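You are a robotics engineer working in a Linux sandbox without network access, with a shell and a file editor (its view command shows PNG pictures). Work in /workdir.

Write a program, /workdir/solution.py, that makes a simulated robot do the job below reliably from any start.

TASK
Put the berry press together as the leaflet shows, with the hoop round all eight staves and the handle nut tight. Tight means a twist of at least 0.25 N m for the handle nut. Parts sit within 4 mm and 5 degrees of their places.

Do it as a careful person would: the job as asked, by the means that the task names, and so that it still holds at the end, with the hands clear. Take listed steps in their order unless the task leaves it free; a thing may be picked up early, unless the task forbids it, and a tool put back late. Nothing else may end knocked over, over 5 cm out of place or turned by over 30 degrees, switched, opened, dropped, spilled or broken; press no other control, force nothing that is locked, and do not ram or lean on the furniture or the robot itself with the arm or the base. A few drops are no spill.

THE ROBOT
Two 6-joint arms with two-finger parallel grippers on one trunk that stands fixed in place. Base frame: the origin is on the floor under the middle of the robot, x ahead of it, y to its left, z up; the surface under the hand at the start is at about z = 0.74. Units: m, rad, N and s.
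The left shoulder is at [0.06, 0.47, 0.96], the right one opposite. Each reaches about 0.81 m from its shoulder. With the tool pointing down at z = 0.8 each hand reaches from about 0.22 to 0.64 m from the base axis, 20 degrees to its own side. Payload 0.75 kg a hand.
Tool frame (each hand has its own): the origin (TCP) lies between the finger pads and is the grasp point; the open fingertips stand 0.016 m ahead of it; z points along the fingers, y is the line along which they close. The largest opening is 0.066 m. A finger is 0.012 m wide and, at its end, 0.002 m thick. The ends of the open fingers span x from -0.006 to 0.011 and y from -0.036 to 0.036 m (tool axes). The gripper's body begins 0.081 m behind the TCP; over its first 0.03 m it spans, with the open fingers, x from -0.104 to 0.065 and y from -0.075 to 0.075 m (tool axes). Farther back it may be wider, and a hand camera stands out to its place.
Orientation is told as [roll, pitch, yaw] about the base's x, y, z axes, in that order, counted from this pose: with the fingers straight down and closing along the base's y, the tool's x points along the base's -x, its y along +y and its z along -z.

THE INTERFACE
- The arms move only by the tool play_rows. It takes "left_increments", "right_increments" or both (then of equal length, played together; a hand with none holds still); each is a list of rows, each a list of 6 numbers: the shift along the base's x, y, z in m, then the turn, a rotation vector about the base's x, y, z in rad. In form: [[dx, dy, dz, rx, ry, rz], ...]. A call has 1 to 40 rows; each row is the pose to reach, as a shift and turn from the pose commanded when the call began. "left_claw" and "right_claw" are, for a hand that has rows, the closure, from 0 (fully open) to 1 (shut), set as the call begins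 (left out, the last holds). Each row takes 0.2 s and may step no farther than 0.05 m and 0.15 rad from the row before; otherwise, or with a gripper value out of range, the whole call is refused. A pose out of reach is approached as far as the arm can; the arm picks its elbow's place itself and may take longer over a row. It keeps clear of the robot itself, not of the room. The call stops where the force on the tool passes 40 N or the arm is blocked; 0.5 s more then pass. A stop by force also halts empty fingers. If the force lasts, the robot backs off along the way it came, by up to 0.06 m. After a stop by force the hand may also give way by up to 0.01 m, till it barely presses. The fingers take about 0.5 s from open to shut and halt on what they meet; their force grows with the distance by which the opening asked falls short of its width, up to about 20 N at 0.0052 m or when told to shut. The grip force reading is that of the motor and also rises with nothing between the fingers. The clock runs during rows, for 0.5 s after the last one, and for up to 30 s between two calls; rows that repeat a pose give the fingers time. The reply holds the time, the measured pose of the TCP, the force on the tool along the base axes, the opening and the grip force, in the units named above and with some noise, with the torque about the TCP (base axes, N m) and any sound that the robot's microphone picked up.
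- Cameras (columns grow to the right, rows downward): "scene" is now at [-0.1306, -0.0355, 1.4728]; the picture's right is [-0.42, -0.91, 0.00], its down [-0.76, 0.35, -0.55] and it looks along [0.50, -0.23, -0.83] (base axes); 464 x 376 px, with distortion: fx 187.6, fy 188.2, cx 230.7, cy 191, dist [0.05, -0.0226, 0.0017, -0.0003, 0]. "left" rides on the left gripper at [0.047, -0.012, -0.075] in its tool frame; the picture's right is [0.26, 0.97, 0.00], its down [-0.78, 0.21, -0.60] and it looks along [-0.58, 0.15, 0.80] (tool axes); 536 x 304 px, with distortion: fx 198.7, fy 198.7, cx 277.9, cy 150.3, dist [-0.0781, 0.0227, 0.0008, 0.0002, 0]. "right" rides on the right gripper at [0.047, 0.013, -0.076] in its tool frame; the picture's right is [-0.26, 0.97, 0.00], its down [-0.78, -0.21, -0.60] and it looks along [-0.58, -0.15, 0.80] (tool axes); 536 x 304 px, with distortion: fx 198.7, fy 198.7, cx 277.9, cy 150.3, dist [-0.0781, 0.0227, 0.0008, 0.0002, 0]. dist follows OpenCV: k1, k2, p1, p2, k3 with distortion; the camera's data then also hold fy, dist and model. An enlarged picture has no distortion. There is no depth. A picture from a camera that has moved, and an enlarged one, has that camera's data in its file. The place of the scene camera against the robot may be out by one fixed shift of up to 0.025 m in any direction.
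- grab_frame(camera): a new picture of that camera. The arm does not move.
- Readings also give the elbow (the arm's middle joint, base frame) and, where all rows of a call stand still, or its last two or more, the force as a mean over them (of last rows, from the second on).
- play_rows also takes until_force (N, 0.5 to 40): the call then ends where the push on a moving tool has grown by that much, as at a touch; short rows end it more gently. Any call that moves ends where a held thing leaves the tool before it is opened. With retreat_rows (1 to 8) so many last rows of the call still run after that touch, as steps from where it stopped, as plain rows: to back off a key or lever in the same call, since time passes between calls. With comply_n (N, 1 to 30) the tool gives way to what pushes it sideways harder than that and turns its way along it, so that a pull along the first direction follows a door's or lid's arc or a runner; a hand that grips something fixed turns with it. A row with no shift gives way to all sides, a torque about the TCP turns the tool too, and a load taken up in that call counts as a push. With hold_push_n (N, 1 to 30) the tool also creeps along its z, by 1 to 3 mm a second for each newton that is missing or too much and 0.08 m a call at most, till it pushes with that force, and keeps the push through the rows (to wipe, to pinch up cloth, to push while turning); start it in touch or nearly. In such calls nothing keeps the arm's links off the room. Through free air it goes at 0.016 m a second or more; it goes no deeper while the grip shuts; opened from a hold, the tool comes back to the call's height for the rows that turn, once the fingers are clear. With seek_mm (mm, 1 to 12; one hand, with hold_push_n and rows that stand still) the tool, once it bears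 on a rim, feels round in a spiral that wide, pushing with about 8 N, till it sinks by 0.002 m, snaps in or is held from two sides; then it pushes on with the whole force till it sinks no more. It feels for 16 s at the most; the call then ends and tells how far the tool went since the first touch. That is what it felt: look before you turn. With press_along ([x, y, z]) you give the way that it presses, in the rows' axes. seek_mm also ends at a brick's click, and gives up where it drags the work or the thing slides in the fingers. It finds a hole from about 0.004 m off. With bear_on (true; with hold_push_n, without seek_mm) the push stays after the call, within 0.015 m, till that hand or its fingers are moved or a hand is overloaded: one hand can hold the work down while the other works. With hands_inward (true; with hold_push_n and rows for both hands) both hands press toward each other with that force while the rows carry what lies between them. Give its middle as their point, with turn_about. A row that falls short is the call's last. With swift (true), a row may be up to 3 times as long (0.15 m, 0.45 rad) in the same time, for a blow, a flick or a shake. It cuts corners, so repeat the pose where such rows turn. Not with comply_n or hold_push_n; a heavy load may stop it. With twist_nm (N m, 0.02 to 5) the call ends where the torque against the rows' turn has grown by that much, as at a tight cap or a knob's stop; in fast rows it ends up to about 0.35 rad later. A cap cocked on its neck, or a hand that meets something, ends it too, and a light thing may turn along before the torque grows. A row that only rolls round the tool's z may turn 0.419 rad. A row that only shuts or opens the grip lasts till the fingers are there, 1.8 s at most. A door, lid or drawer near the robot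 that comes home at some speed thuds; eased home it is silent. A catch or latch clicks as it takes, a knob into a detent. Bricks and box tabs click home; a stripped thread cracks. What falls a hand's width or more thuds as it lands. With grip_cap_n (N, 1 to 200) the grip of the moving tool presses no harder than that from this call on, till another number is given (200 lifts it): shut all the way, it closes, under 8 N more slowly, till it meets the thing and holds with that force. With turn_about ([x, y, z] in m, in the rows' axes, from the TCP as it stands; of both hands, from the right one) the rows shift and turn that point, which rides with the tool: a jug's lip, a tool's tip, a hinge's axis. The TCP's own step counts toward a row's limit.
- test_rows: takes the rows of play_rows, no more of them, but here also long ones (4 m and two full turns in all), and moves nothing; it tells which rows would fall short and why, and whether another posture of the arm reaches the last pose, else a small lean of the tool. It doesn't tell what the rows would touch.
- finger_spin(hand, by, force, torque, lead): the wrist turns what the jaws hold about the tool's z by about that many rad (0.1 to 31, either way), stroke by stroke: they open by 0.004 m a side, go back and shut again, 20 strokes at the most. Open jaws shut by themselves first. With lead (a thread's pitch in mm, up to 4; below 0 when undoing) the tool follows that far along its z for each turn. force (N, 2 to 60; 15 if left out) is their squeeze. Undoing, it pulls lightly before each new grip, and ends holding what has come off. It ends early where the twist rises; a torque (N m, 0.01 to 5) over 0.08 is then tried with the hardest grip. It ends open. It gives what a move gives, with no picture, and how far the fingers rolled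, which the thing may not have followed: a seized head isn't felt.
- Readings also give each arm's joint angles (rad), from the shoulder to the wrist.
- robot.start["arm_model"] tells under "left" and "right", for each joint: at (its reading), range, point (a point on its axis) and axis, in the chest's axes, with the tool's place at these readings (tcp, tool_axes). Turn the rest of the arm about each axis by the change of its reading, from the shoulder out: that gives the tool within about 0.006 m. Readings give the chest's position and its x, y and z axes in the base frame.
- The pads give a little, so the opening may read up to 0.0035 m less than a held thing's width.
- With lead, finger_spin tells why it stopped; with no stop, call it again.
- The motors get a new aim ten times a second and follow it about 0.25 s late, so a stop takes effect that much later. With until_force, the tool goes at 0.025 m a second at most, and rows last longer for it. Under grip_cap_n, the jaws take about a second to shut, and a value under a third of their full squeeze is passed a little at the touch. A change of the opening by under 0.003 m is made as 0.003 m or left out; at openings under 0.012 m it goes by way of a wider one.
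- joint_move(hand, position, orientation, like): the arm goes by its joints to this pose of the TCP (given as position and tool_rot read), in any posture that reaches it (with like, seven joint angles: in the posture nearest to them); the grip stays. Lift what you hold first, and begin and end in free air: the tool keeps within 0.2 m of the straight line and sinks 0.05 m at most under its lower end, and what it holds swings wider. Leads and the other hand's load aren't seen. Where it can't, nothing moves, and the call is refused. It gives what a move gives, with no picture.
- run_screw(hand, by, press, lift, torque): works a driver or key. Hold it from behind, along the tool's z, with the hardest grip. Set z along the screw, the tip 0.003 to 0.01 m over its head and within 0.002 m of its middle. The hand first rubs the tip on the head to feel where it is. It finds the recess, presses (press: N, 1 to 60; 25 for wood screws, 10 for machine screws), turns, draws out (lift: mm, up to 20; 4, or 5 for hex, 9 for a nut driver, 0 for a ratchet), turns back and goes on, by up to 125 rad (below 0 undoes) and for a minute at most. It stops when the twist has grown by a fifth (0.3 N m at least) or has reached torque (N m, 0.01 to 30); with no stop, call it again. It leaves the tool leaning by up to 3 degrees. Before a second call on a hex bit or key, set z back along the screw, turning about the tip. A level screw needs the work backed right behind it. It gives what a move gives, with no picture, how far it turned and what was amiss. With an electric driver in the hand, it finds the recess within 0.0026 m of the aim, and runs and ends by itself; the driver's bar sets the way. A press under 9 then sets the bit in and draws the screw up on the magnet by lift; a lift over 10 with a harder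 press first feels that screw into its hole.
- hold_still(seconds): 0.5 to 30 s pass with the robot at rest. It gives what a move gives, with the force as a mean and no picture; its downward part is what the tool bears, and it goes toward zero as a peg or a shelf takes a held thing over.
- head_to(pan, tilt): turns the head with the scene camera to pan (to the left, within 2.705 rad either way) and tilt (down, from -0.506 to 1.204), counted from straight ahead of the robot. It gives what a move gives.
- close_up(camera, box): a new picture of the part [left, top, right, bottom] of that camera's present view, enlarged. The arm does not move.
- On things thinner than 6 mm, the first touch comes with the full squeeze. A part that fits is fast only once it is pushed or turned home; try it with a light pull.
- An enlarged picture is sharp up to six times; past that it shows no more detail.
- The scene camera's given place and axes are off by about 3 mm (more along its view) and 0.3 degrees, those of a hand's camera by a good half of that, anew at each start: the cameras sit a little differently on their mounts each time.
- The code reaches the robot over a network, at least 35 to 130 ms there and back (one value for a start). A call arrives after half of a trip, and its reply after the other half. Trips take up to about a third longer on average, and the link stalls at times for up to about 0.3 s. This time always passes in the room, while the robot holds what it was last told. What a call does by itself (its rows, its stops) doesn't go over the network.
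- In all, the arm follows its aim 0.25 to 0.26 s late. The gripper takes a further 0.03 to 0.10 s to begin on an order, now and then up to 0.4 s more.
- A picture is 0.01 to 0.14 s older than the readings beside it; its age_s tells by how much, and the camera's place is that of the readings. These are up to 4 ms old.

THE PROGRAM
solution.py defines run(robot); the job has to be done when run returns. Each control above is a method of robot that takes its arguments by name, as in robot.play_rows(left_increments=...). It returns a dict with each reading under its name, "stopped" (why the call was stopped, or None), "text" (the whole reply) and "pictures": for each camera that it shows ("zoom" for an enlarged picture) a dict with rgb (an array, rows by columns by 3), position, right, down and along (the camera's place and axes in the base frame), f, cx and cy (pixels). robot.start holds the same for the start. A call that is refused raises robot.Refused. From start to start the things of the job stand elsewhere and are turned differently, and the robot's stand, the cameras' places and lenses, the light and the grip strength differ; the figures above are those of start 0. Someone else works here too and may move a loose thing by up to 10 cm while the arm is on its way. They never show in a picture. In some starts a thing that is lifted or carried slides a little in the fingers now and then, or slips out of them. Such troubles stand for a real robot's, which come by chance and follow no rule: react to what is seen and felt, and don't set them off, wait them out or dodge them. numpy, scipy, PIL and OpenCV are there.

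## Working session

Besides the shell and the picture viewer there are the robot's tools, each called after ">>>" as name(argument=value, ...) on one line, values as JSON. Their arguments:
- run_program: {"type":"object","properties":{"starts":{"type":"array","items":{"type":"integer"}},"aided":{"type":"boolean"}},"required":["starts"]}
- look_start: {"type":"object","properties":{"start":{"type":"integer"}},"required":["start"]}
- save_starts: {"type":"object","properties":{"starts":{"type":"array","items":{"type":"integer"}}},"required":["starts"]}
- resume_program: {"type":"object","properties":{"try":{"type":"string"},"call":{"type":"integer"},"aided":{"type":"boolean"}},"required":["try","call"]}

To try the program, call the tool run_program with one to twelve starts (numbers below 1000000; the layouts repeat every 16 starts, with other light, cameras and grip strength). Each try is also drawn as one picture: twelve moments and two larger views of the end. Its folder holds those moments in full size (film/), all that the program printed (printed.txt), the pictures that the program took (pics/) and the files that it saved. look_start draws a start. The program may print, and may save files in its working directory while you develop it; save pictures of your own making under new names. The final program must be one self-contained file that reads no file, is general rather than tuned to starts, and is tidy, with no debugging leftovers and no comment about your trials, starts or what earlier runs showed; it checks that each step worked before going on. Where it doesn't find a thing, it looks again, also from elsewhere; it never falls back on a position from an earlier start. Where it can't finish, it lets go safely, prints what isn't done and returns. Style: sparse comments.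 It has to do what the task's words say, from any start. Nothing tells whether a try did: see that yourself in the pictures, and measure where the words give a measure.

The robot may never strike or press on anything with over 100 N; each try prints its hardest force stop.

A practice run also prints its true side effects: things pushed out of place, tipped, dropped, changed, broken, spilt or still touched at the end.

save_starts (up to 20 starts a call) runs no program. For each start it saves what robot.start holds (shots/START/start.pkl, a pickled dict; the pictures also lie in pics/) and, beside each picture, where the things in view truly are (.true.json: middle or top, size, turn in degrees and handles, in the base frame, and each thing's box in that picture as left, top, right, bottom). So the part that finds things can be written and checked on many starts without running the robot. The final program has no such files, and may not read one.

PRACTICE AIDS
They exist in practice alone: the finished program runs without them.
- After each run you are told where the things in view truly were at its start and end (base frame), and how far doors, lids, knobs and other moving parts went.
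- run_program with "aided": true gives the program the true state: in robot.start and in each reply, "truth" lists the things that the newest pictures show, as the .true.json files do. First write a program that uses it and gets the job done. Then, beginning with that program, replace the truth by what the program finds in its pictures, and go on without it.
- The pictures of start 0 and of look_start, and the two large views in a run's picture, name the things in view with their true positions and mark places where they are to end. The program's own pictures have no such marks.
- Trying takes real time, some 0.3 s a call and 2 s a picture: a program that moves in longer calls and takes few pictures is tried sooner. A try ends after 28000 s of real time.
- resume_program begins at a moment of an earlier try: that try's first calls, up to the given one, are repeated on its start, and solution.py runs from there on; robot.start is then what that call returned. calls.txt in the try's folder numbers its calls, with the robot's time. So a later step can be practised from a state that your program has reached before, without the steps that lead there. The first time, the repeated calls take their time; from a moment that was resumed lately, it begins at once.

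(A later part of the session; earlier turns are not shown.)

```bash
cd /workdir; cat src/e_plan.py src/d_arm.py
```

```text
# ---------------------------------------------------------------- grasps and plans

class Grasp:
    """The tool's pose on a part: jaws close along an axis, the fingertips at a point (mm), the tool leaning to one side."""

    def __init__(self, width, axis, tip, side, lean, flip, cost=0.0, skew=0):
        z = -np.cos(lean * DEG) * Z - np.sin(lean * DEG) * side
        R = np.array([np.cross(axis * flip, z), axis * flip, z]).T
        self.T, self.width, self.cost = pose(np.array(tip) * MM - R @ TIP, R), width * MM, cost
        self.skew = skew  # how far askew (degrees) a part may stand for the jaws to square it
        self.loose = min(0.066, self.width + 8 * MM)

    def wide(self, skew=0, spare=16):
        return min(0.066, self.width + (spare + abs(skew) / 2) * MM)

    def fits(self, gap):
        return -4.5 * MM < gap - self.width < 3 * MM

    def closed_on(self, T):
        """Where a part that stood at T, in the tool's frame, lies once the jaws have centred and squared it."""
        pads = T @ self.T
        return pose(pads[:3, 3] * [1, 0, 1], rot(np.cross(pads[:3, 1], Y)) @ pads[:3, :3]) @ inv(self.T)


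def grasps_on_top(width, axis, low, leans, beyond=0.0, at=0 * X, **options):
    """Grasps from above whose lowest fingertip corner lies at a given height."""
    sides = [(lean, np.cross(Z, axis) * (np.sign(lean) or 1), np.sin(abs(lean) * DEG)) for lean in leans]
    return [Grasp(width, axis, at - side * beyond * sine + Z * (low + 5.5 * sine), side, abs(lean), flip, **options)
            for lean, side, sine in sides for flip in (1, -1)[:1 + bool(lean or at.any())]]


def grasps_from_side(width, axis, height, beyond, leans, **options):
    """Grasps that also take the part when it lies."""
    side = np.cross(Z, axis)
    return [Grasp(width, axis, -side * (beyond - 5.5 * abs(np.cos(lean * DEG))) + Z * height, side, lean, flip, **options)
            for lean in leans for flip in (1, -1)]


def bearing(degrees):
    return rot(Z * degrees * DEG) @ X


ROUND, HALF = np.arange(24) * 15 * DEG, np.array([0, np.pi])
LEANS = (0, 9, 14, 18, 24, 30, 35, 40, 46, 54)
GRASPS = {
    STAVE: grasps_on_top(6, X, 84, LEANS[::2] + (54, 60, 68, 76), 7, skew=40) + grasps_on_top(6, X, 85, (60, 64, 68, 72), 1, skew=40, cost=4)
    + grasps_on_top(33, Y, 85, LEANS[::2] + (54, 64, 74), cost=0.7)
    + [grasp for width, axis, beyond in ((37, Y, 3.5), (12, X, 10)) for height, leans in ((68, (50, 62, 76, 90)), (40, (90, 110, 130)))
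       for grasp in grasps_from_side(width, axis, height, beyond, leans, cost=1.0)],
    SLEEVE: grasps_on_top(34, Y, 52, LEANS + (66,)) + grasps_from_side(34, Y, 48, 9, (50, 62, 76, 90, 115), cost=1.5),
    DISC: grasps_on_top(44, Y, 15, LEANS),
    SPACER: grasps_on_top(54, Y, 4, LEANS) + grasps_on_top(54, Y, 8, LEANS[1:], cost=0.7),
    HEAD: grasps_on_top(36, Y, 10.5, LEANS) + grasps_on_top(56, Y, 2.5, LEANS, cost=0.5),
    RING: grasps_on_top(32, Y, 2, LEANS),
    # A finger on a lug's end and one inside hold the hoop level.
    HOOP: grasps_on_top(33.5, X, 7, (0, 14, -14, 28, -28, 42, -42), at=X * 78.75),
    NUT: grasps_on_top(34, Y, 7, LEANS) + [grasp for a in (60, 120) for grasp in grasps_on_top(35, bearing(a), 11, LEANS, cost=1.5)],
}
GRASPS = {kind: [g for g in grasps if kind.shape.distance(apply(g.T, hand_points(g.loose))).min() > MM] for kind, grasps in GRASPS.items()}
SYMMETRY = {STAVE: HALF, HOOP: HALF, NUT: HALF}
BACK = np.array([0, 0.015, 0.035, 0.06])
SPARE = {16: 0.0, 8: 4.0}  # mm by which the jaws open wider than the part, and the cost of it
REGRASP = 4.0


class Site:
    """A pose of a part: on the table in one of its ways of resting, or on the press, where it slides in from a mouth."""

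    def __init__(self, T, rest=None, thing=None, skew=0, mouth=0.0, entry=0.03, cost=0.0):
        self.T, self.rest, self.thing, self.skew = T, rest, thing, skew
        self.mouth, self.entry, self.cost = mouth, entry, cost


class Move:
    def __init__(self, arm, grasp, source, turn, target):
        self.arm, self.grasp, self.source, self.turn, self.target = arm, grasp, source, turn, target


def sites_of(thing):
    skews = (0, 13, -13, 26, -26, 40, -40) if thing.kind is STAVE and thing.rest == 0 else (0,)
    return [Site(thing.T @ spin(Z, skew * DEG), thing.rest, thing, skew, cost=abs(skew) / 13 + bool(skew)) for skew in skews]


def backed(T, distance):
    return T @ pose(np.multiply.outer(-np.asarray(distance), Z))


def reach_cost(arm, T, entry, leeway=0.0):
    """The cost of working at tool poses, as far as the joints and the tool's lean go."""
    q = arm.joints(np.array([T, backed(T, BACK[-1]), pose(np.multiply.outer(entry, Z)) @ T]))
    lean = np.arccos(-T[..., 2, 2].clip(-1, 1)).clip(0, 1.1)
    return np.where(np.abs(q - q[0]).max((0, -1)) < 1.1 + leeway, arm.strain(q, leeway).max(0) + lean ** 2, np.inf)


def room_cost(arm, T, opening, terrain, least=2):
    """The same, as far as the things round about go."""
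    clear = terrain.clearance(arm.body(arm.joints(backed(T[..., None, :, :], BACK)), hand_points(opening))).min(-1)
    return np.where(clear < least, np.inf, 5 * ramp(clear, 12, 2) ** 2)


def room_to_take(arm, T, grasp, skew, terrain):
    """The same for fingers opened wide, and opened only as far as need be."""
    return np.array([room_cost(arm, T, grasp.wide(skew, spare), terrain) + cost for spare, cost in SPARE.items()])


def terrain_at(site, kind, things):
    """What the hand has to keep clear of at a site; at the hoop's seat a fingertip leans a stave aside."""
    return Terrain([t for t in things if t is not site.thing and not (kind is HOOP and site.rest is None and t.kind is STAVE)])


def plan(arms, kind, sources, targets, things, spots=(), later=(), doubts=()):
    """The cheapest chain of moves from a source to a target, by way of at most two spots on the table: its cost and first move.

    With things that will stand there later, the chain has to begin with a move to a spot."""
    sites, choices = [*sources, *targets, *spots], list(itertools.product(arms, GRASPS[kind]))
    turns = spin(Z, SYMMETRY.get(kind, ROUND))
    places, entries = np.array([s.T for s in sites])[:, None] @ turns, np.array([[s.entry] for s in sites])
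    costs = np.full((len(sites), len(choices), len(turns)), np.inf)
    skews, own = np.array([(abs(s.skew), s.cost) for s in sites]).T
    for k, (arm, grasp) in enumerate(choices):
        able = (skews <= grasp.skew) & ((places[:, 0, 2:] @ grasp.T @ np.insert(hand_points(grasp.wide())[::7], 3, 1, 1).T).min((1, 2)) > TABLE)
        costs[able, k] = reach_cost(arm, places[able] @ grasp.T, entries[able], 0.08) + own[able, None] + grasp.cost / 2 + 1.5 * doubts.count((arm, grasp))
    least, checked, terrains = costs.min(2), set(), {}
    a, b = len(sources), len(sources) + len(targets)
    while True:
        onward, trail, chains = least[a:b].min(0), [], []
        for _ in range(3 if spots else 1):
            total = least[:a] + onward
            site, choice = np.unravel_index(total.argmin(), total.shape)
            chain = [(site, choice)]
            for spot_for, choice_at in trail[::-1]:
                site = spot_for[choice]
                chain += [(b + site, choice), (b + site, choice := choice_at[site])]
            chains.append((total.min(), chain + [(a + least[a:b, choice].argmin(), choice)]))
            if spots:
                leaving = least[b:] + onward
                through = least[b:] + leaving.min(1)[:, None] + REGRASP
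                trail.append((through.argmin(0), leaving.argmin(1)))
                onward = through.min(0)
        total, chain = min(chains[bool(later):], key=lambda c: c[0])
        if not np.isfinite(total):
            return total, None
        if checked.issuperset(chain):
            (start, choice), (end, _) = chain[:2]
            return total, Move(*choices[choice], sites[start], turns[costs[start, choice].argmin()], sites[end])
        for site, choice in set(chain) - checked:
            (arm, grasp), key = choices[choice], sites[site].thing or site < b
            if key not in terrains:
                terrains[key] = terrain_at(sites[site], kind, [*things, *later] if site >= a else things)
            able = np.isfinite(costs[site, choice])
            tools, terrain = places[site, able] @ grasp.T, terrains[key]
            costs[site, choice, able] += (room_cost(arm, tools, grasp.loose, terrain) if a <= site < b
                                          else room_to_take(arm, tools, grasp, sites[site].skew, terrain).min(0))
            least[site, choice] = costs[site, choice].min()
            checked.add((site, choice))


def free_spots(kind, rests, things, area, arms):
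    """Poses on the table with room round them, closer together where both arms reach."""
    terrain, edges = Terrain(things), ConvexHull(area).equations
    grid = np.mgrid[0.26:0.66:0.02, -0.8:0.5:0.02, TABLE:TABLE + 1:2].reshape(3, -1).T
    grid = grid[(grid[:, :2] @ edges[:, :2].T + edges[:, 2]).max(1) < -0.015]
    far = np.max([norm(grid - arm.shoulder) for arm in arms], axis=0)
    spots = []
    for index in rests:
        rest, period = kind.rests[index]
        shape, kept = apply(rest, kind.shape.corners) + Z * 2 * MM, np.zeros((1, 3))
        shape = np.vstack([shape, apply(rest, kind.shape.points[::4]) + Z * 2 * MM])
        poses = pose(grid)[:, None] @ spin(Z, np.arange(0, period or 0.1, (30 if index else 20) * DEG))
        clear = np.array([terrain.clearance(apply(T, shape)) for T in poses])
        for k in np.argsort(far - 0.1 * (clear.min(1) >= 28)):
            if clear[k].max() >= 20 and norm(kept - grid[k]).min() > np.clip(0.35 * (far[k] - 0.55), 0.03, 0.1):
                kept = np.vstack([kept, grid[k]])
                spots += [Site(T @ rest, index, cost=ramp(c, 28, 14)) for T, c in zip(poses[k], clear[k]) if c >= 14]
    return spots


# ---------------------------------------------------------------- the arms

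LOW = np.array([-2.2, -1.7, 0.45, -2.9, 0.22, -3.0])
HIGH = np.array([2.2, 1.2, 2.7, 2.9, 2.13, 3.0])
EASE = np.array([0.3, 0.15, 0.6, 1.4, 0.3, 0.4])
PLAY = np.array([5.5, 10.5, 8, 3, 2, 5]) * 1e-3  # how far friction lets each joint trail its aim
DOWN = np.diag([-1.0, 1, -1])
TIP = np.array([3.5, 0, 16]) * MM
DECK_EDGE = np.array([0.174, 0, 0.834])
HAND_CORE = np.array([(0, 0, -190), (0, 0, -145), (0, 42, -95), (0, -42, -95), (28, 0, -90), (-75, 0, -120), (0, 28, -40), (0, -28, -40), (0, 0, 4)]) * MM

GRIPPER = Kind("gripper", Shape([box(29, 79, -115, -77), slab(25, 72, -33, 33, -109, -66), slab(-114, -25, -30, 30, -154, -92),
                                 box(39, 44, -239, -111)], step=0.1))
FOREARM = Kind("forearm", Shape([drum(40, -40, 320)], step=0.1))


def skin(shape, step):
    """Points spread over a shape's surface."""
    points = []
    for corners in shape.pieces:
        for triangle in corners[ConvexHull(corners).simplices]:
            n = int(2 * norm(triangle - np.roll(triangle, 1, 0)).max() / step) + 1
            points.append(np.array([(i, j, n - i - j) for i in range(n + 1) for j in range(n + 1 - i)]) @ triangle / n)
    points = np.vstack([shape.corners] + points)
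    return points[np.unique(np.rint(points / step), axis=0, return_index=True)[1]]


FINGER_SKIN, GRIPPER_SKIN, FOREARM_SKIN = (skin(k.shape, s * MM) for k, s in ((FINGERS[0], 5), (GRIPPER, 13), (FOREARM, 20)))


def hand_points(gap):
    finger = FINGER_SKIN + Y * gap / 2
    return np.vstack([finger, finger * [1, -1, 1], GRIPPER_SKIN])


class Arm:
    """An arm's geometry as its motors read it, and the errors of that reading."""

    def __init__(self, name):
        self.name = name
        self.shoulder = np.array([0.06, 0.47 if name == "left" else -0.47, 0.96])
        self.shift, self.bias = np.zeros(3), np.zeros(6)
        self.park = self.inverse(pose(self.shoulder * [0, 1.06, 0] + [0.29, 0, 1.15], DOWN))

    def links(self, q):
        forearm = pose(self.shoulder) @ spin(Z, q[..., 0]) @ spin(Y, q[..., 1]) @ pose([0.06, 0, 0.3]) @ spin(Y, q[..., 2])
        return forearm, forearm @ pose(Z * 0.3) @ spin(Z, q[..., 3]) @ spin(Y, q[..., 4]) @ spin(Z, q[..., 5]) @ pose(Z * 0.2)

    def forward(self, q):
        return self.links(q)[1]

    def inverse(self, T):
        x, y, z = np.moveaxis(T[..., :3, 3] - 0.2 * T[..., :3, 2] - self.shoulder, -1, 0)
        pan, out, upper = np.arctan2(y, x), np.hypot(x, y), np.hypot(0.06, 0.3)
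        reach = np.hypot(out, z)
        lean = np.arctan2(out, z) - np.arccos(((upper ** 2 + reach ** 2 - 0.09) / (2 * upper * reach)).clip(-1, 1))
        lift, fore = lean - np.arctan2(0.06, 0.3), np.arctan2(out - upper * np.sin(lean), z - upper * np.cos(lean))
        M = (spin(Y, -fore) @ spin(Z, -pan) @ T)[..., :3, :3]
        return np.stack([pan, lift, wrap(fore - lift), np.arctan2(M[..., 1, 2], M[..., 0, 2]), np.arccos(M[..., 2, 2].clip(-1, 1)),
                         np.arctan2(M[..., 2, 1], -M[..., 2, 0])], -1)

    def strain(self, q, leeway=0.0):
        """How awkward postures are; infinite out of reach or too near the robot's own deck."""
        out = 0.06 * np.cos(q[..., 1]) + 0.3 * (np.sin(q[..., 1]) + np.sin(q[..., 1] + q[..., 2]))
        room = np.concatenate([np.minimum(q - LOW, HIGH - q) / EASE, (out[..., None] - 0.16) / 0.08, np.ones_like(q[..., :1])], -1)
        able = (room > -leeway).all(-1)
        over = (apply(self.forward(q[able]), HAND_CORE) - DECK_EDGE)[..., ::2]
        room[able, -1:] = (norm(over.clip(0)).min(-1, keepdims=True) - 0.048) / 0.018
        return np.where((room > -leeway).all(-1), (1 - room).clip(0) ** 2 @ [3, 3, 7, 3, 4, 3, 3, 3], np.inf)

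    def tool_at(self, q):
        return pose(self.shift) @ self.forward(q + self.bias)

    def joints(self, T):
        return self.inverse(pose(-self.shift) @ T) - self.bias

    def body(self, q, carried):
        """Points on the forearm and the given ones, which ride on the tool."""
        forearm, tool = (pose(self.shift) @ T for T in self.links(q + self.bias))
        return np.concatenate([apply(forearm, FOREARM_SKIN), apply(tool, carried)], -2)


class Terrain:
    """The table as a height map, grown by a series of margins (mm)."""

    CORNER = np.array([0.05, -1.05, TABLE])
    MARGINS = np.array([0, 1, 2, 3, 5, 7, 10, 14, 20, 28])

    def __init__(self, things):
        height = np.full((900, 1800), -99, np.int16)
        pieces = [(apply(t.T, p) - self.CORNER) / MM for t in things for p in t.kind.shape.pieces]
        for piece in sorted(pieces, key=lambda p: p[:, 2].max()):
            cv2.fillConvexPoly(height, cv2.convexHull(np.rint(piece[:, 1::-1]).astype(np.int32)), round(piece[:, 2].max()))
        levels = []
        for margin in range(self.MARGINS[-1] + 1):
            if margin in self.MARGINS:
                levels.append(height)
            height = cv2.dilate(height, cv2.getStructuringElement(cv2.MORPH_RECT if margin % 2 else cv2.MORPH_CROSS, (3, 3)))
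        self.levels = np.stack(levels, -1)

    def clearance(self, points):
        """For each set of points, its distance (mm) from the things; none if it touches the table."""
        p = ((points - self.CORNER) / MM).reshape(-1, 3)
        i, j = np.rint(p[:, :2]).astype(int).clip(0, [899, 1799]).T
        near = p[:, 2] < self.levels[i, j, -1] + self.MARGINS[-1]
        clear = np.where(p[:, 2] < 1, 0.0, self.MARGINS[-1])
        above = p[near, 2:] - self.levels[i[near], j[near]]
        clear[near] = np.minimum(clear[near], np.maximum(above, np.r_[0, self.MARGINS[:-1]]).min(1))
        return clear.reshape(points.shape[:-1]).min(-1)


def route(arm, start, goal, carried, terrain):
    """Postures, one for each row, that lead over the things and slow down near them."""

    def lookouts(q):
        T = arm.tool_at(q)
        inward = unit((arm.shoulder - T[:3, 3]) * [1, 1, 0])
        found = arm.joints(pose([Z * up + inward * back for up in (0.03, 0.07, 0.11, 0.16) for back in (0, up / 2)]) @ T)
        return [q] + list(found[np.isfinite(arm.strain(found)) & (np.abs(found - q).max(1) < 1.2)])

    def leg(a, b):
        key = a.tobytes() + b.tobytes()
        if key not in legs:
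            qs = np.linspace(a, b, int(np.abs((b - a) * [0.6, 0.6, 0.5, 0.25, 0.25, 0.12]).sum() / 0.025) + 2)
            T, points = arm.tool_at(qs), arm.body(qs, carried)
            clear, low = terrain.clearance(points), points[..., 2].min(1) - TABLE
            clear = np.minimum(clear[1:], clear[:-1])
            step = offset(T[1:], T[:-1])
            rows = np.maximum(norm(step[:, :3]) / 0.04, norm(step[:, 3:]) / 0.125) * (1 + 3 * ramp(clear, 26, 4))
            risk = 12 * ramp(clear, 10, 0) ** 2 * rows + 500 * norm(step[:, :2]) * ramp(low[1:], 0.125, 0.07)
            blocked = (clear < 1) & (norm(T[1:, :3, 3] - first) > 0.04)
            legs[key] = qs[1:], rows, (rows + risk).sum() + (np.inf if blocked.any() else 0)
        return legs[key]

    legs, first, best, least = {}, arm.tool_at(start)[:3, 3], None, np.inf
    ends = sorted(((leg(start, a)[2] + leg(b, goal)[2], i, j, a, b) for i, a in enumerate(lookouts(start))
                   for j, b in enumerate(lookouts(goal))), key=lambda end: end[:3])
    for middle in ([], [arm.park]):
        for cost, _, _, a, b in ends:
            stops = [a, *middle, b]
            if cost + np.abs(np.diff(stops, axis=0)).max(1).sum() * 7 < least:
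                cost += sum(leg(p, q)[2] for p, q in itertools.pairwise(stops))
                if cost < least:
                    best, least = [start, *stops, goal], cost
    if best is None:
        raise Trouble("no free way for the arm")
    parts = [leg(p, q) for p, q in itertools.pairwise(best)]
    qs, clock = np.vstack([start] + [p[0] for p in parts]), np.r_[0, np.cumsum(np.concatenate([p[1] for p in parts]))]
    ticks = np.linspace(0, clock[-1], int(clock[-1]) + 2)[1:]
    return np.array([np.interp(ticks, clock, joint) for joint in qs.T]).T
```

```bash
cd /workdir; cat src/a_geom.py src/b_see.py
```

```text
"""Assembles the berry press: looks, picks, carries and fits each part in the leaflet's order."""
import itertools

import cv2
import numpy as np
from scipy import ndimage
from scipy.optimize import least_squares
from scipy.spatial import ConvexHull
from scipy.spatial.transform import Rotation

MM, DEG = 1e-3, np.pi / 180
TABLE = 0.74
X, Y, Z = np.eye(3)


class Trouble(Exception):
    """A step did not work as planned."""


# ---------------------------------------------------------------- poses

def norm(v):
    return np.linalg.norm(v, axis=-1)


def unit(v):
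    return v / np.maximum(norm(v)[..., None], 1e-15)


def dot(a, b):
    return (a * b).sum(-1)


def wrap(a, period=2 * np.pi):
    return (a + period / 2) % period - period / 2


def skew(v):
    return np.cross(np.eye(3), v[..., None, :])


def rot(vector):
    K, angle = skew(unit(vector)), norm(vector)[..., None, None]
    return np.eye(3) + np.sin(angle) * K + (1 - np.cos(angle)) * (K @ K)


def rotvec(R):
    return Rotation.from_matrix(R[..., :3, :3].reshape(-1, 3, 3)).as_rotvec().reshape(R.shape[:-2] + (3,))


def pose(p=(0, 0, 0), R=None):
    p, R = np.asarray(p, float), np.eye(3) if R is None else R
    T = np.zeros(np.broadcast_shapes(p.shape[:-1], R.shape[:-2]) + (4, 4))
    T[..., :3, :3], T[..., :3, 3], T[..., 3, 3] = R, p, 1
    return T


def spin(axis, angle):
    return pose(R=rot(np.multiply.outer(angle, axis)))


def inv(T):
    return np.linalg.inv(T)


def apply(T, points):
    return points @ np.swapaxes(T[..., :3, :3], -1, -2) + T[..., None, :3, 3]


def nudged(T, x):
    """T shifted by x[:3] and turned about its origin by x[3:], in the outer axes."""
    return pose(T[..., :3, 3] + x[..., :3], rot(x[..., 3:]) @ T[..., :3, :3])


def offset(T, ref):
    """The inverse of nudged."""
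    return np.concatenate([T[..., :3, 3] - ref[..., :3, 3], rotvec(T @ inv(ref))], -1)


def raised(T, height):
    return pose(Z * height) @ T


def heading(T):
    return np.arctan2(T[..., 1, 0], T[..., 0, 0])


# ---------------------------------------------------------------- shapes (sizes in mm)

def slab(x0, x1, y0, y1, z0, z1):
    return np.array(list(itertools.product((x0, x1), (y0, y1), (z0, z1))), float)


def box(x, y, z0, z1):
    return slab(-x, x, -y, y, z0, z1)


def circle(r, z, n=None):
    n = n or 8 * int(2.5 + r / 12)
    a = (np.arange(n) + 0.5) * 2 * np.pi / n
    return np.c_[r * np.cos(a), r * np.sin(a), np.full(n, z)]


def drum(r, z0, z1):
    return np.r_[circle(r, z0), circle(r, z1)]


def ball(r, centre):
    return np.vstack([circle(r * np.cos(a), r * np.sin(a), 16) for a in np.linspace(-1.4, 1.4, 9)]) + centre


def around(points, n):
    return [apply(spin(Z, k * 2 * np.pi / n), points) for k in range(n)]


class Shape:
    """A union of convex pieces, with points sampled along its edges and bores."""

    def __init__(self, pieces, bores=(), step=3 * MM):
        self.pieces = [p * MM for p in pieces]
        self.planes, rows = [], []
        for corners in self.pieces:
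            hull = ConvexHull(corners)
            faces = hull.equations
            self.planes.append(np.unique(faces.round(7), axis=0))
            for i, k in np.argwhere(hull.neighbors > np.arange(len(faces))[:, None]):
                n1, n2 = faces[i, :3], faces[hull.neighbors[i, k], :3]
                if n1 @ n2 < 0.9999:
                    a, b = corners[np.delete(hull.simplices[i], k)]
                    n = max(1, round(norm(b - a) / step))
                    rows += [np.r_[a + (b - a) * (m + 0.5) / n, unit(b - a), n1, n2] for m in range(n)]
        for r, z, side in bores:
            for p in circle(r * MM, z * MM, max(20, int(6.3 * r * MM / step))):
                inward = -unit(p * [1, 1, 0])
                rows.append(np.r_[p, np.cross(Z, inward), side * Z, unit(inward - 3 * side * Z)])
        rows = np.array(rows)
        rows = rows[self.distance(rows[:, :3]) > -0.2 * MM]
        self.points, self.tangents, self.n1, self.n2 = np.split(rows, 4, axis=1)
        corners = np.vstack(self.pieces)
        self.corners = corners[ConvexHull(corners).vertices]
        self.centre = (corners.min(0) + corners.max(0)) / 2
        self.radius = norm(corners - self.centre).max()

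    def distance(self, points):
        """Signed distance, a little short near corners."""
        return np.min([(points @ f[:, :3].T + f[:, 3]).max(-1) for f in self.planes], axis=0)

    def hides(self, eye, points, grow=0.0):
        """Which of the lines from the eye to the points pass through the shape."""
        hit = np.zeros(len(points), bool)
        for f in self.planes:
            a, b = f[:, :3] @ eye + f[:, 3] - grow, (points - eye) @ f[:, :3].T
            t = -a / np.where(np.abs(b) < 1e-12, 1e-12, b)
            hit |= np.where(b < 0, t, 0).max(1).clip(0) < np.where(b >= 0, t, 1).min(1).clip(None, 1)
        return hit

    def edges(self, eye):
        """Visible edge points, their outward directions, and which lie on the outline or border a face."""
        ray = unit(eye - self.points)
        d1, d2 = dot(self.n1, ray), dot(self.n2, ray)
        smooth = dot(self.n1, self.n2) > 0.9
        keep = np.where(smooth, d1 * d2 < 0, np.maximum(d1, d2) > 0.03)
        keep[keep] = ~self.hides(eye, self.points[keep], -0.15 * MM)
        points, ray, n1, n2 = self.points[keep], ray[keep], self.n1[keep], self.n2[keep]
        first = (d1[keep] > 0) & ((d2[keep] <= 0) | (n1[:, 2] >= n2[:, 2]))
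        face, other = np.where(first[:, None], n1, n2), np.where(first[:, None], n2, n1)
        out = unit(np.cross(self.tangents[keep], ray))
        out *= np.sign(dot(out, other - face * dot(face, other)[:, None]) + 1e-9)[:, None]
        mean = n1 + n2
        out = np.where(smooth[keep, None], unit(mean - ray * dot(mean, ray)[:, None]), out)
        outline = ~self.hides(eye, points + out * 1.5 * MM - ray * 0.3)
        return points, out, outline, face


def stave_shape():
    return Shape([box(6, 18.5, 0, 80), np.r_[box(3, 16.5, 79, 96), box(1.2, 16.5, 100, 100)]])


def turned_shape(r, height, hub=None, plate=None):
    pieces = [drum(r, 0, plate), drum(hub, plate - 1, height)] if hub else [drum(r, 0, height)]
    return Shape(pieces, [(8.4, height, 1), (8.4, 0, -1)], step=(2 + r / 40) * MM)


def hoop_shape():
    side = np.array([(r, s * r * np.tan(np.pi / 8), z) for r in (62, 68) for s in (-1, 1) for z in (0, 16)])
    return Shape(around(side, 8) + around(slab(67, 95.5, -6, 6, 1, 15), 2), step=5 * MM)


def nut_shape():
    bar = drum(5, -39.2, 39.2)[:, [2, 0, 1]] + Z * 14.3
    return Shape([drum(17.4, 0, 24), bar, *around(ball(7.9, (39.2, 0, 14.3)), 2)], [(8.4, 24, 1), (8.4, 0, -1)], step=2.5 * MM)


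def base_shape():
    return Shape([drum(97.5, 32.2, 50.3), slab(-116.7, -90, -15.2, 15.2, 27.3, 37.3)]
                 + around(slab(47, 69, -22.3, 22.3, 48, 56), 8) + around(slab(60, 112, -14, 14, 0, 3.5), 3),
                 [(91.3, 50.3, 1)], step=6 * MM)


def finger_shape(side):
    wrist = slab(-22.5, 22, 6, 25.5, -42.5, -42.5)
    heel = np.r_[slab(-22.5, 27.8, 6, 26.6, -45.8, -57.8)]
    pieces = [np.r_[slab(-2, 9, 0, 2.1, 16, 16), wrist], np.r_[wrist, heel], slab(-22, 21, 6, 26.6, -57.8, -81)]
    return Shape([p * [1, side, 1] for p in pieces], step=6 * MM)


class Kind:
    """A sort of thing: its shape, colour, and the ways it can rest on the table (turn, period of yaw)."""

    def __init__(self, name, shape, colour=None, count=0, rests=()):
        self.name, self.shape, self.colour, self.count = name, shape, colour, count
        self.rests = []
        for turn, period in rests:
            R = rot(turn)
            low = (shape.corners @ R.T)[:, 2].min()
            self.rests.append((pose(-(R @ shape.centre) * [1, 1, 0] - Z * low, R), period))


class Thing:
    def __init__(self, kind, T, rest=0, score=0.0):
        self.kind, self.T, self.rest = kind, T, rest
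        self.score, self.shown, self.rise = score, 1.0, 0.0

    @property
    def centre(self):
        return self.T[:3, :3] @ self.kind.shape.centre + self.T[:3, 3]

    def distance(self, points):
        return self.kind.shape.distance(apply(inv(self.T), points))


UP, ON_SIDE, OVER = 0 * X, Y * np.pi / 2, X * np.pi
STAVE = Kind("stave", stave_shape(), "wood", 8, [(UP, np.pi), (ON_SIDE, 2 * np.pi), (X * np.pi / 2, 2 * np.pi)])
SLEEVE = Kind("sleeve", turned_shape(17, 70), "wood", 1, [(UP, 0), (ON_SIDE, np.pi)])
DISC = Kind("pressing disc", turned_shape(48, 28, 22, 11.5), "wood", 1, [(UP, 0), (OVER, 0)])
SPACER = Kind("spacer", turned_shape(27, 18), "walnut", 2, [(UP, 0)])
HEAD = Kind("thrust head", turned_shape(28, 16, 18, 8.5), "red", 1, [(UP, 0), (OVER, 0)])
RING = Kind("brass ring", turned_shape(16, 8), "brass", 1, [(UP, 0)])
HOOP = Kind("hoop", hoop_shape(), "iron", 1, [(UP, np.pi)])
NUT = Kind("handle nut", nut_shape(), "iron", 1, [(UP, np.pi)])
PARTS = (STAVE, SLEEVE, DISC, SPACER, HEAD, RING, HOOP, NUT)
RACK = Kind("rack", Shape([box(63, 99.3, 0, 28.7), box(66, 113.4, 0, 4.4)], step=8 * MM), "green", 1, [(UP, np.pi)])
PEG = Kind("peg", Shape([drum(13.5, 0, 5.5), drum(6, 4, 12.5)]), "green", 1, [(UP, 0)])
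BASE = Kind("base", base_shape(), "red")
SCREW = Kind("screw", Shape([np.r_[drum(8, 50, 202), circle(5, 210, 16)]], step=6 * MM))
FINGERS = [Kind("finger", finger_shape(side), "iron") for side in (1, -1)]


# ---------------------------------------------------------------- seeing

def ramp(v, low, high):
    return np.clip((v - low) / (high - low), 0, 1)


# Memberships from brightness l and log(R/G), log(G/B), each counted from the table's own.
COLOURS = {
    "wood": lambda l, a, b: ramp(b + 0.3 * (l - 0.55).clip(0) * (b > 0), 0.06, 0.13) * ramp(a, 0.48, 0.38),
    "walnut": lambda l, a, b: ramp(a, 0.1, 0.17) * ramp(a, 0.5, 0.4) * ramp(b, -0.03, 0.03) * ramp(b, 0.24, 0.18) * ramp(l, 0.45, 0.2),
    "brass": lambda l, a, b: ramp(b - 0.6 * a - 0.12 * l.clip(-1, 0.4), 0.13, 0.22),
    "red": lambda l, a, b: ramp(a, 0.25, 0.42) * ramp(b, 0.12, 0.04),
    "iron": lambda l, a, b: ramp(-a - b, 0.11, 0.2) * ramp(l, 0.45, 0.15) * ramp(b - a, 0.09, 0.04),
    "green": lambda l, a, b: ramp(b - a, 0.03, 0.08) * ramp(a, -0.1, -0.16),
    "white": lambda l, a, b: ramp(l, 0.25, 0.4) * ramp(a + b, -0.1, -0.16),
    "table": lambda l, a, b: ramp(np.hypot(a, b), 0.16, 0.1) * ramp(l, 0.65, 0.5),
}


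class View:
    """An undistorted picture, the pose it was taken from and the things known to be in the way."""

    def __init__(self, rgb, T, f, centre, blockers=(), tint=None):
        self.T, self.f, self.centre, self.blockers = T, f, np.array(centre, float), list(blockers)
        self.size = np.array(rgb.shape[1::-1])
        self.rgb = cv2.GaussianBlur(rgb.astype(np.float32), (0, 0), 0.7) + 6
        soft = np.array(cv2.split(cv2.GaussianBlur(self.rgb - 6, (0, 0), 0.9)))
        r, g, b = np.log(soft + 4) + 0.55 * (soft / 255) ** 5  # undoes the camera's flattening of highlights
        self.features = np.array([(r + g + b) / 3, r - g, g - b])
        self.tint = self.table_tint(tint)
        self.features -= self.tint[:, None, None]
        self.maps = {}

    @property
    def eye(self):
        return self.T[:3, 3]

    def table_tint(self, known):
        grid = np.stack(np.meshgrid(*(np.arange(2, n, 5) for n in self.size)), -1).reshape(-1, 2)
        spots = self.on_plane(grid, TABLE)
        grid = grid[(np.abs(spots[:, :2] - [0.48, -0.22]) < [0.26, 0.62]).all(1) & (self.mask(self.blockers)[grid[:, 1], grid[:, 0]] == 0)]
        found = self.features[:, grid[:, 1], grid[:, 0]].T
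        tint = np.array([4.5, 0.16, 0.22]) if known is None else known
        for width in (0.2, 0.14, 0.1, 0.07) if known is None else (0.08, 0.06):
            near = norm(found[:, 1:] - tint[1:]) < width
            if near.sum() > 150:
                tint = np.median(found[near], axis=0)
        return tint.astype(np.float32)

    def colour(self, name):
        if name not in self.maps:
            self.maps[name] = COLOURS[name](*self.features).astype(np.float32)
        return self.maps[name]

    def project(self, points):
        local = (points - self.eye) @ self.T[:3, :3]
        return local[..., :2] / local[..., 2:].clip(0.003) * self.f + self.centre

    def on_plane(self, pixels, z):
        rays = np.c_[(pixels - self.centre) / self.f, np.ones(len(pixels))] @ self.T[:3, :3].T
        return self.eye + rays * ((z - self.eye[2]) / rays[:, 2:].clip(None, -1e-3))

    def scale(self, points):
        return self.f / ((points - self.eye) @ self.T[:3, 2]).clip(0.003)

    def holds(self, pixels, margin=3):
        return ((pixels > margin) & (pixels < self.size - 1 - margin)).all(-1)

    def at(self, image, pixels, outside=0):
        u = np.rint(pixels.clip(0, self.size - 1)).astype(int)
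        return np.where(self.holds(pixels, 0), image[u[..., 1], u[..., 0]], outside)

    def mask(self, things, grow=0):
        mask = np.zeros(self.size[::-1], np.uint8)
        for thing in things:
            for piece in thing.kind.shape.pieces:
                u = self.project(apply(thing.T, piece)).clip(-8000, 8000)
                cv2.fillConvexPoly(mask, cv2.convexHull((u * 8).astype(np.int32)), 1, shift=3)
        return cv2.dilate(mask, np.ones((2 * grow + 1,) * 2, np.uint8))

    def unhidden(self, points, others, grow=1.5 * MM):
        free = self.holds(self.project(points))
        for other in others:
            rays, to = unit(points - self.eye), other.centre - self.eye
            test = free & (norm(np.cross(rays, to)) < other.kind.shape.radius + grow)
            if test.any():
                back = inv(other.T)
                ends = apply(back, points[test] - rays[test] * 2 * grow)
                free[test] = ~other.kind.shape.hides(apply(back, self.eye)[0], ends, grow)
        return free


def match_edges(view, thing, reach, others):
    """For each visible model edge point, the likeliest picture edge along its normal."""
    R = thing.T[:3, :3]
    points, out, outline, face = thing.kind.shape.edges(apply(inv(thing.T), view.eye)[0])
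    points, out, top = apply(thing.T, points), out @ R.T, face @ R[2] > 0.7
    keep = view.unhidden(points, others + view.blockers)
    if keep.sum() < 4:
        return None
    points, out, outline, top = points[keep], out[keep], outline[keep], top[keep]
    u, scale = view.project(points), view.scale(points)
    normal = unit(view.project(points + out * 1e-4) - u)
    sigma = (reach * scale).clip(1.2)
    step = np.clip(np.median(sigma) / 7, 0.5, 3)
    span, side = max(1, round(1.1 / step)), max(1, round(2.6 / step))
    n = int(2.3 * min(sigma.max(), 2 * np.median(sigma)) / step) + side + span
    s = np.arange(-n, n + 1) * step
    line = (u[:, None] + normal[:, None] * s[:, None]).astype(np.float32)

    def across(image, k):
        values = cv2.remap(image, line, None, cv2.INTER_LINEAR, borderMode=cv2.BORDER_REPLICATE)
        return np.roll(values, k, 1), np.roll(values, -k, 1)

    inner, outer = across(view.rgb, span)
    change = 2 * (outer - inner) / (outer + inner)
    light = change.mean(2)
    strength = np.sqrt(light ** 2 + 6 * ((change - light[..., None]) ** 2).sum(2))
    before, after = np.roll(strength, 1, 1), np.roll(strength, -1, 1)
    peak = (strength > before) & (strength >= after) & (np.abs(s) < (n - side - 0.5) * step)
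    fitting = np.where(top[:, None], np.where(light < 0, 0.9, 0.2), 0.6)
    if thing.kind.colour:
        inner, outer = across(view.colour(thing.kind.colour), side)
        fitting = np.where(outline[:, None], 0.12 + 0.88 * inner * (1 - 0.6 * outer), fitting)
    merit = peak * ramp(strength, 0.03, 0.3) * fitting
    best = (merit * np.exp(-0.5 * (s / sigma[:, None]) ** 2)).argmax(1)
    pick = np.arange(len(u)), best
    curve = (before + after - 2 * strength)[pick].clip(None, -1e-6)
    shift = s[best] + step * (0.5 * (before - after)[pick] / curve).clip(-0.5, 0.5)
    plane = unit(np.cross(np.c_[u + normal * shift[:, None] - view.centre, np.full(len(u), view.f)],
                          np.c_[-normal[:, 1], normal[:, 0], 0 * shift])) @ view.T[:3, :3].T
    noise = np.hypot(0.25 * MM, 0.5 / scale)
    return points, plane, dot(plane, view.eye - points), merit[pick], noise, outline


def prior(shift, turn, frame=np.eye(4), pivot=np.zeros(3)):
    """Information on a motion about a pivot, from spreads (mm, degrees) in a frame's axes."""
    A = np.kron(np.eye(2), frame[:3, :3].T)
    A[:3, 3:] = A[:3, :3] @ skew(pivot - frame[:3, 3])
    return A.T @ np.diag(np.r_[np.broadcast_to(shift, 3) * MM, np.broadcast_to(turn, 3) * DEG] ** -2.0) @ A


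class Fit:
    """Moves things as one body, about the first one's centre, until their edges meet those in the views."""

    def __init__(self, views, things, belief, reaches, others=()):
        self.pivot, self.x = things[0].centre, np.zeros(6)
        self.info, self.support, self.seen = np.zeros((6, 6)), 0.0, 0
        for reach in np.array(reaches) * MM:
            moved = [Thing(t.kind, self.motion @ t.T) for t in things]
            found = [match_edges(view, t, reach, [m for m in moved if m is not t] + list(others)) for view in views for t in moved]
            found = [f for f in found if f]
            if not found:
                return
            points, plane, gap, merit, noise, outline = (np.concatenate(c) for c in zip(*found))
            J = np.c_[plane, np.cross(points - self.pivot - self.x[:3], plane)]
            tolerance, dx = np.hypot(reach / 2.5, noise), np.zeros(6)
            for _ in range(4):
                weight = merit / (1 + ((gap - J @ dx) / tolerance) ** 2) / tolerance ** 2 / 4
                self.info = (J.T * weight) @ J
                dx = np.linalg.solve(self.info + belief, J.T @ (weight * gap) - belief @ self.x)
            self.x = self.x + dx
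        good = ramp(merit, 0.1, 0.4) * ramp(np.abs(gap - J @ dx) / noise, 3.2, 1.6)
        share = np.where(outline, 1, 0.4)
        self.support, self.seen = good @ share / share.sum(), len(good)

    @property
    def motion(self):
        return pose(self.pivot + self.x[:3], rot(self.x[3:])) @ pose(-self.pivot)
```

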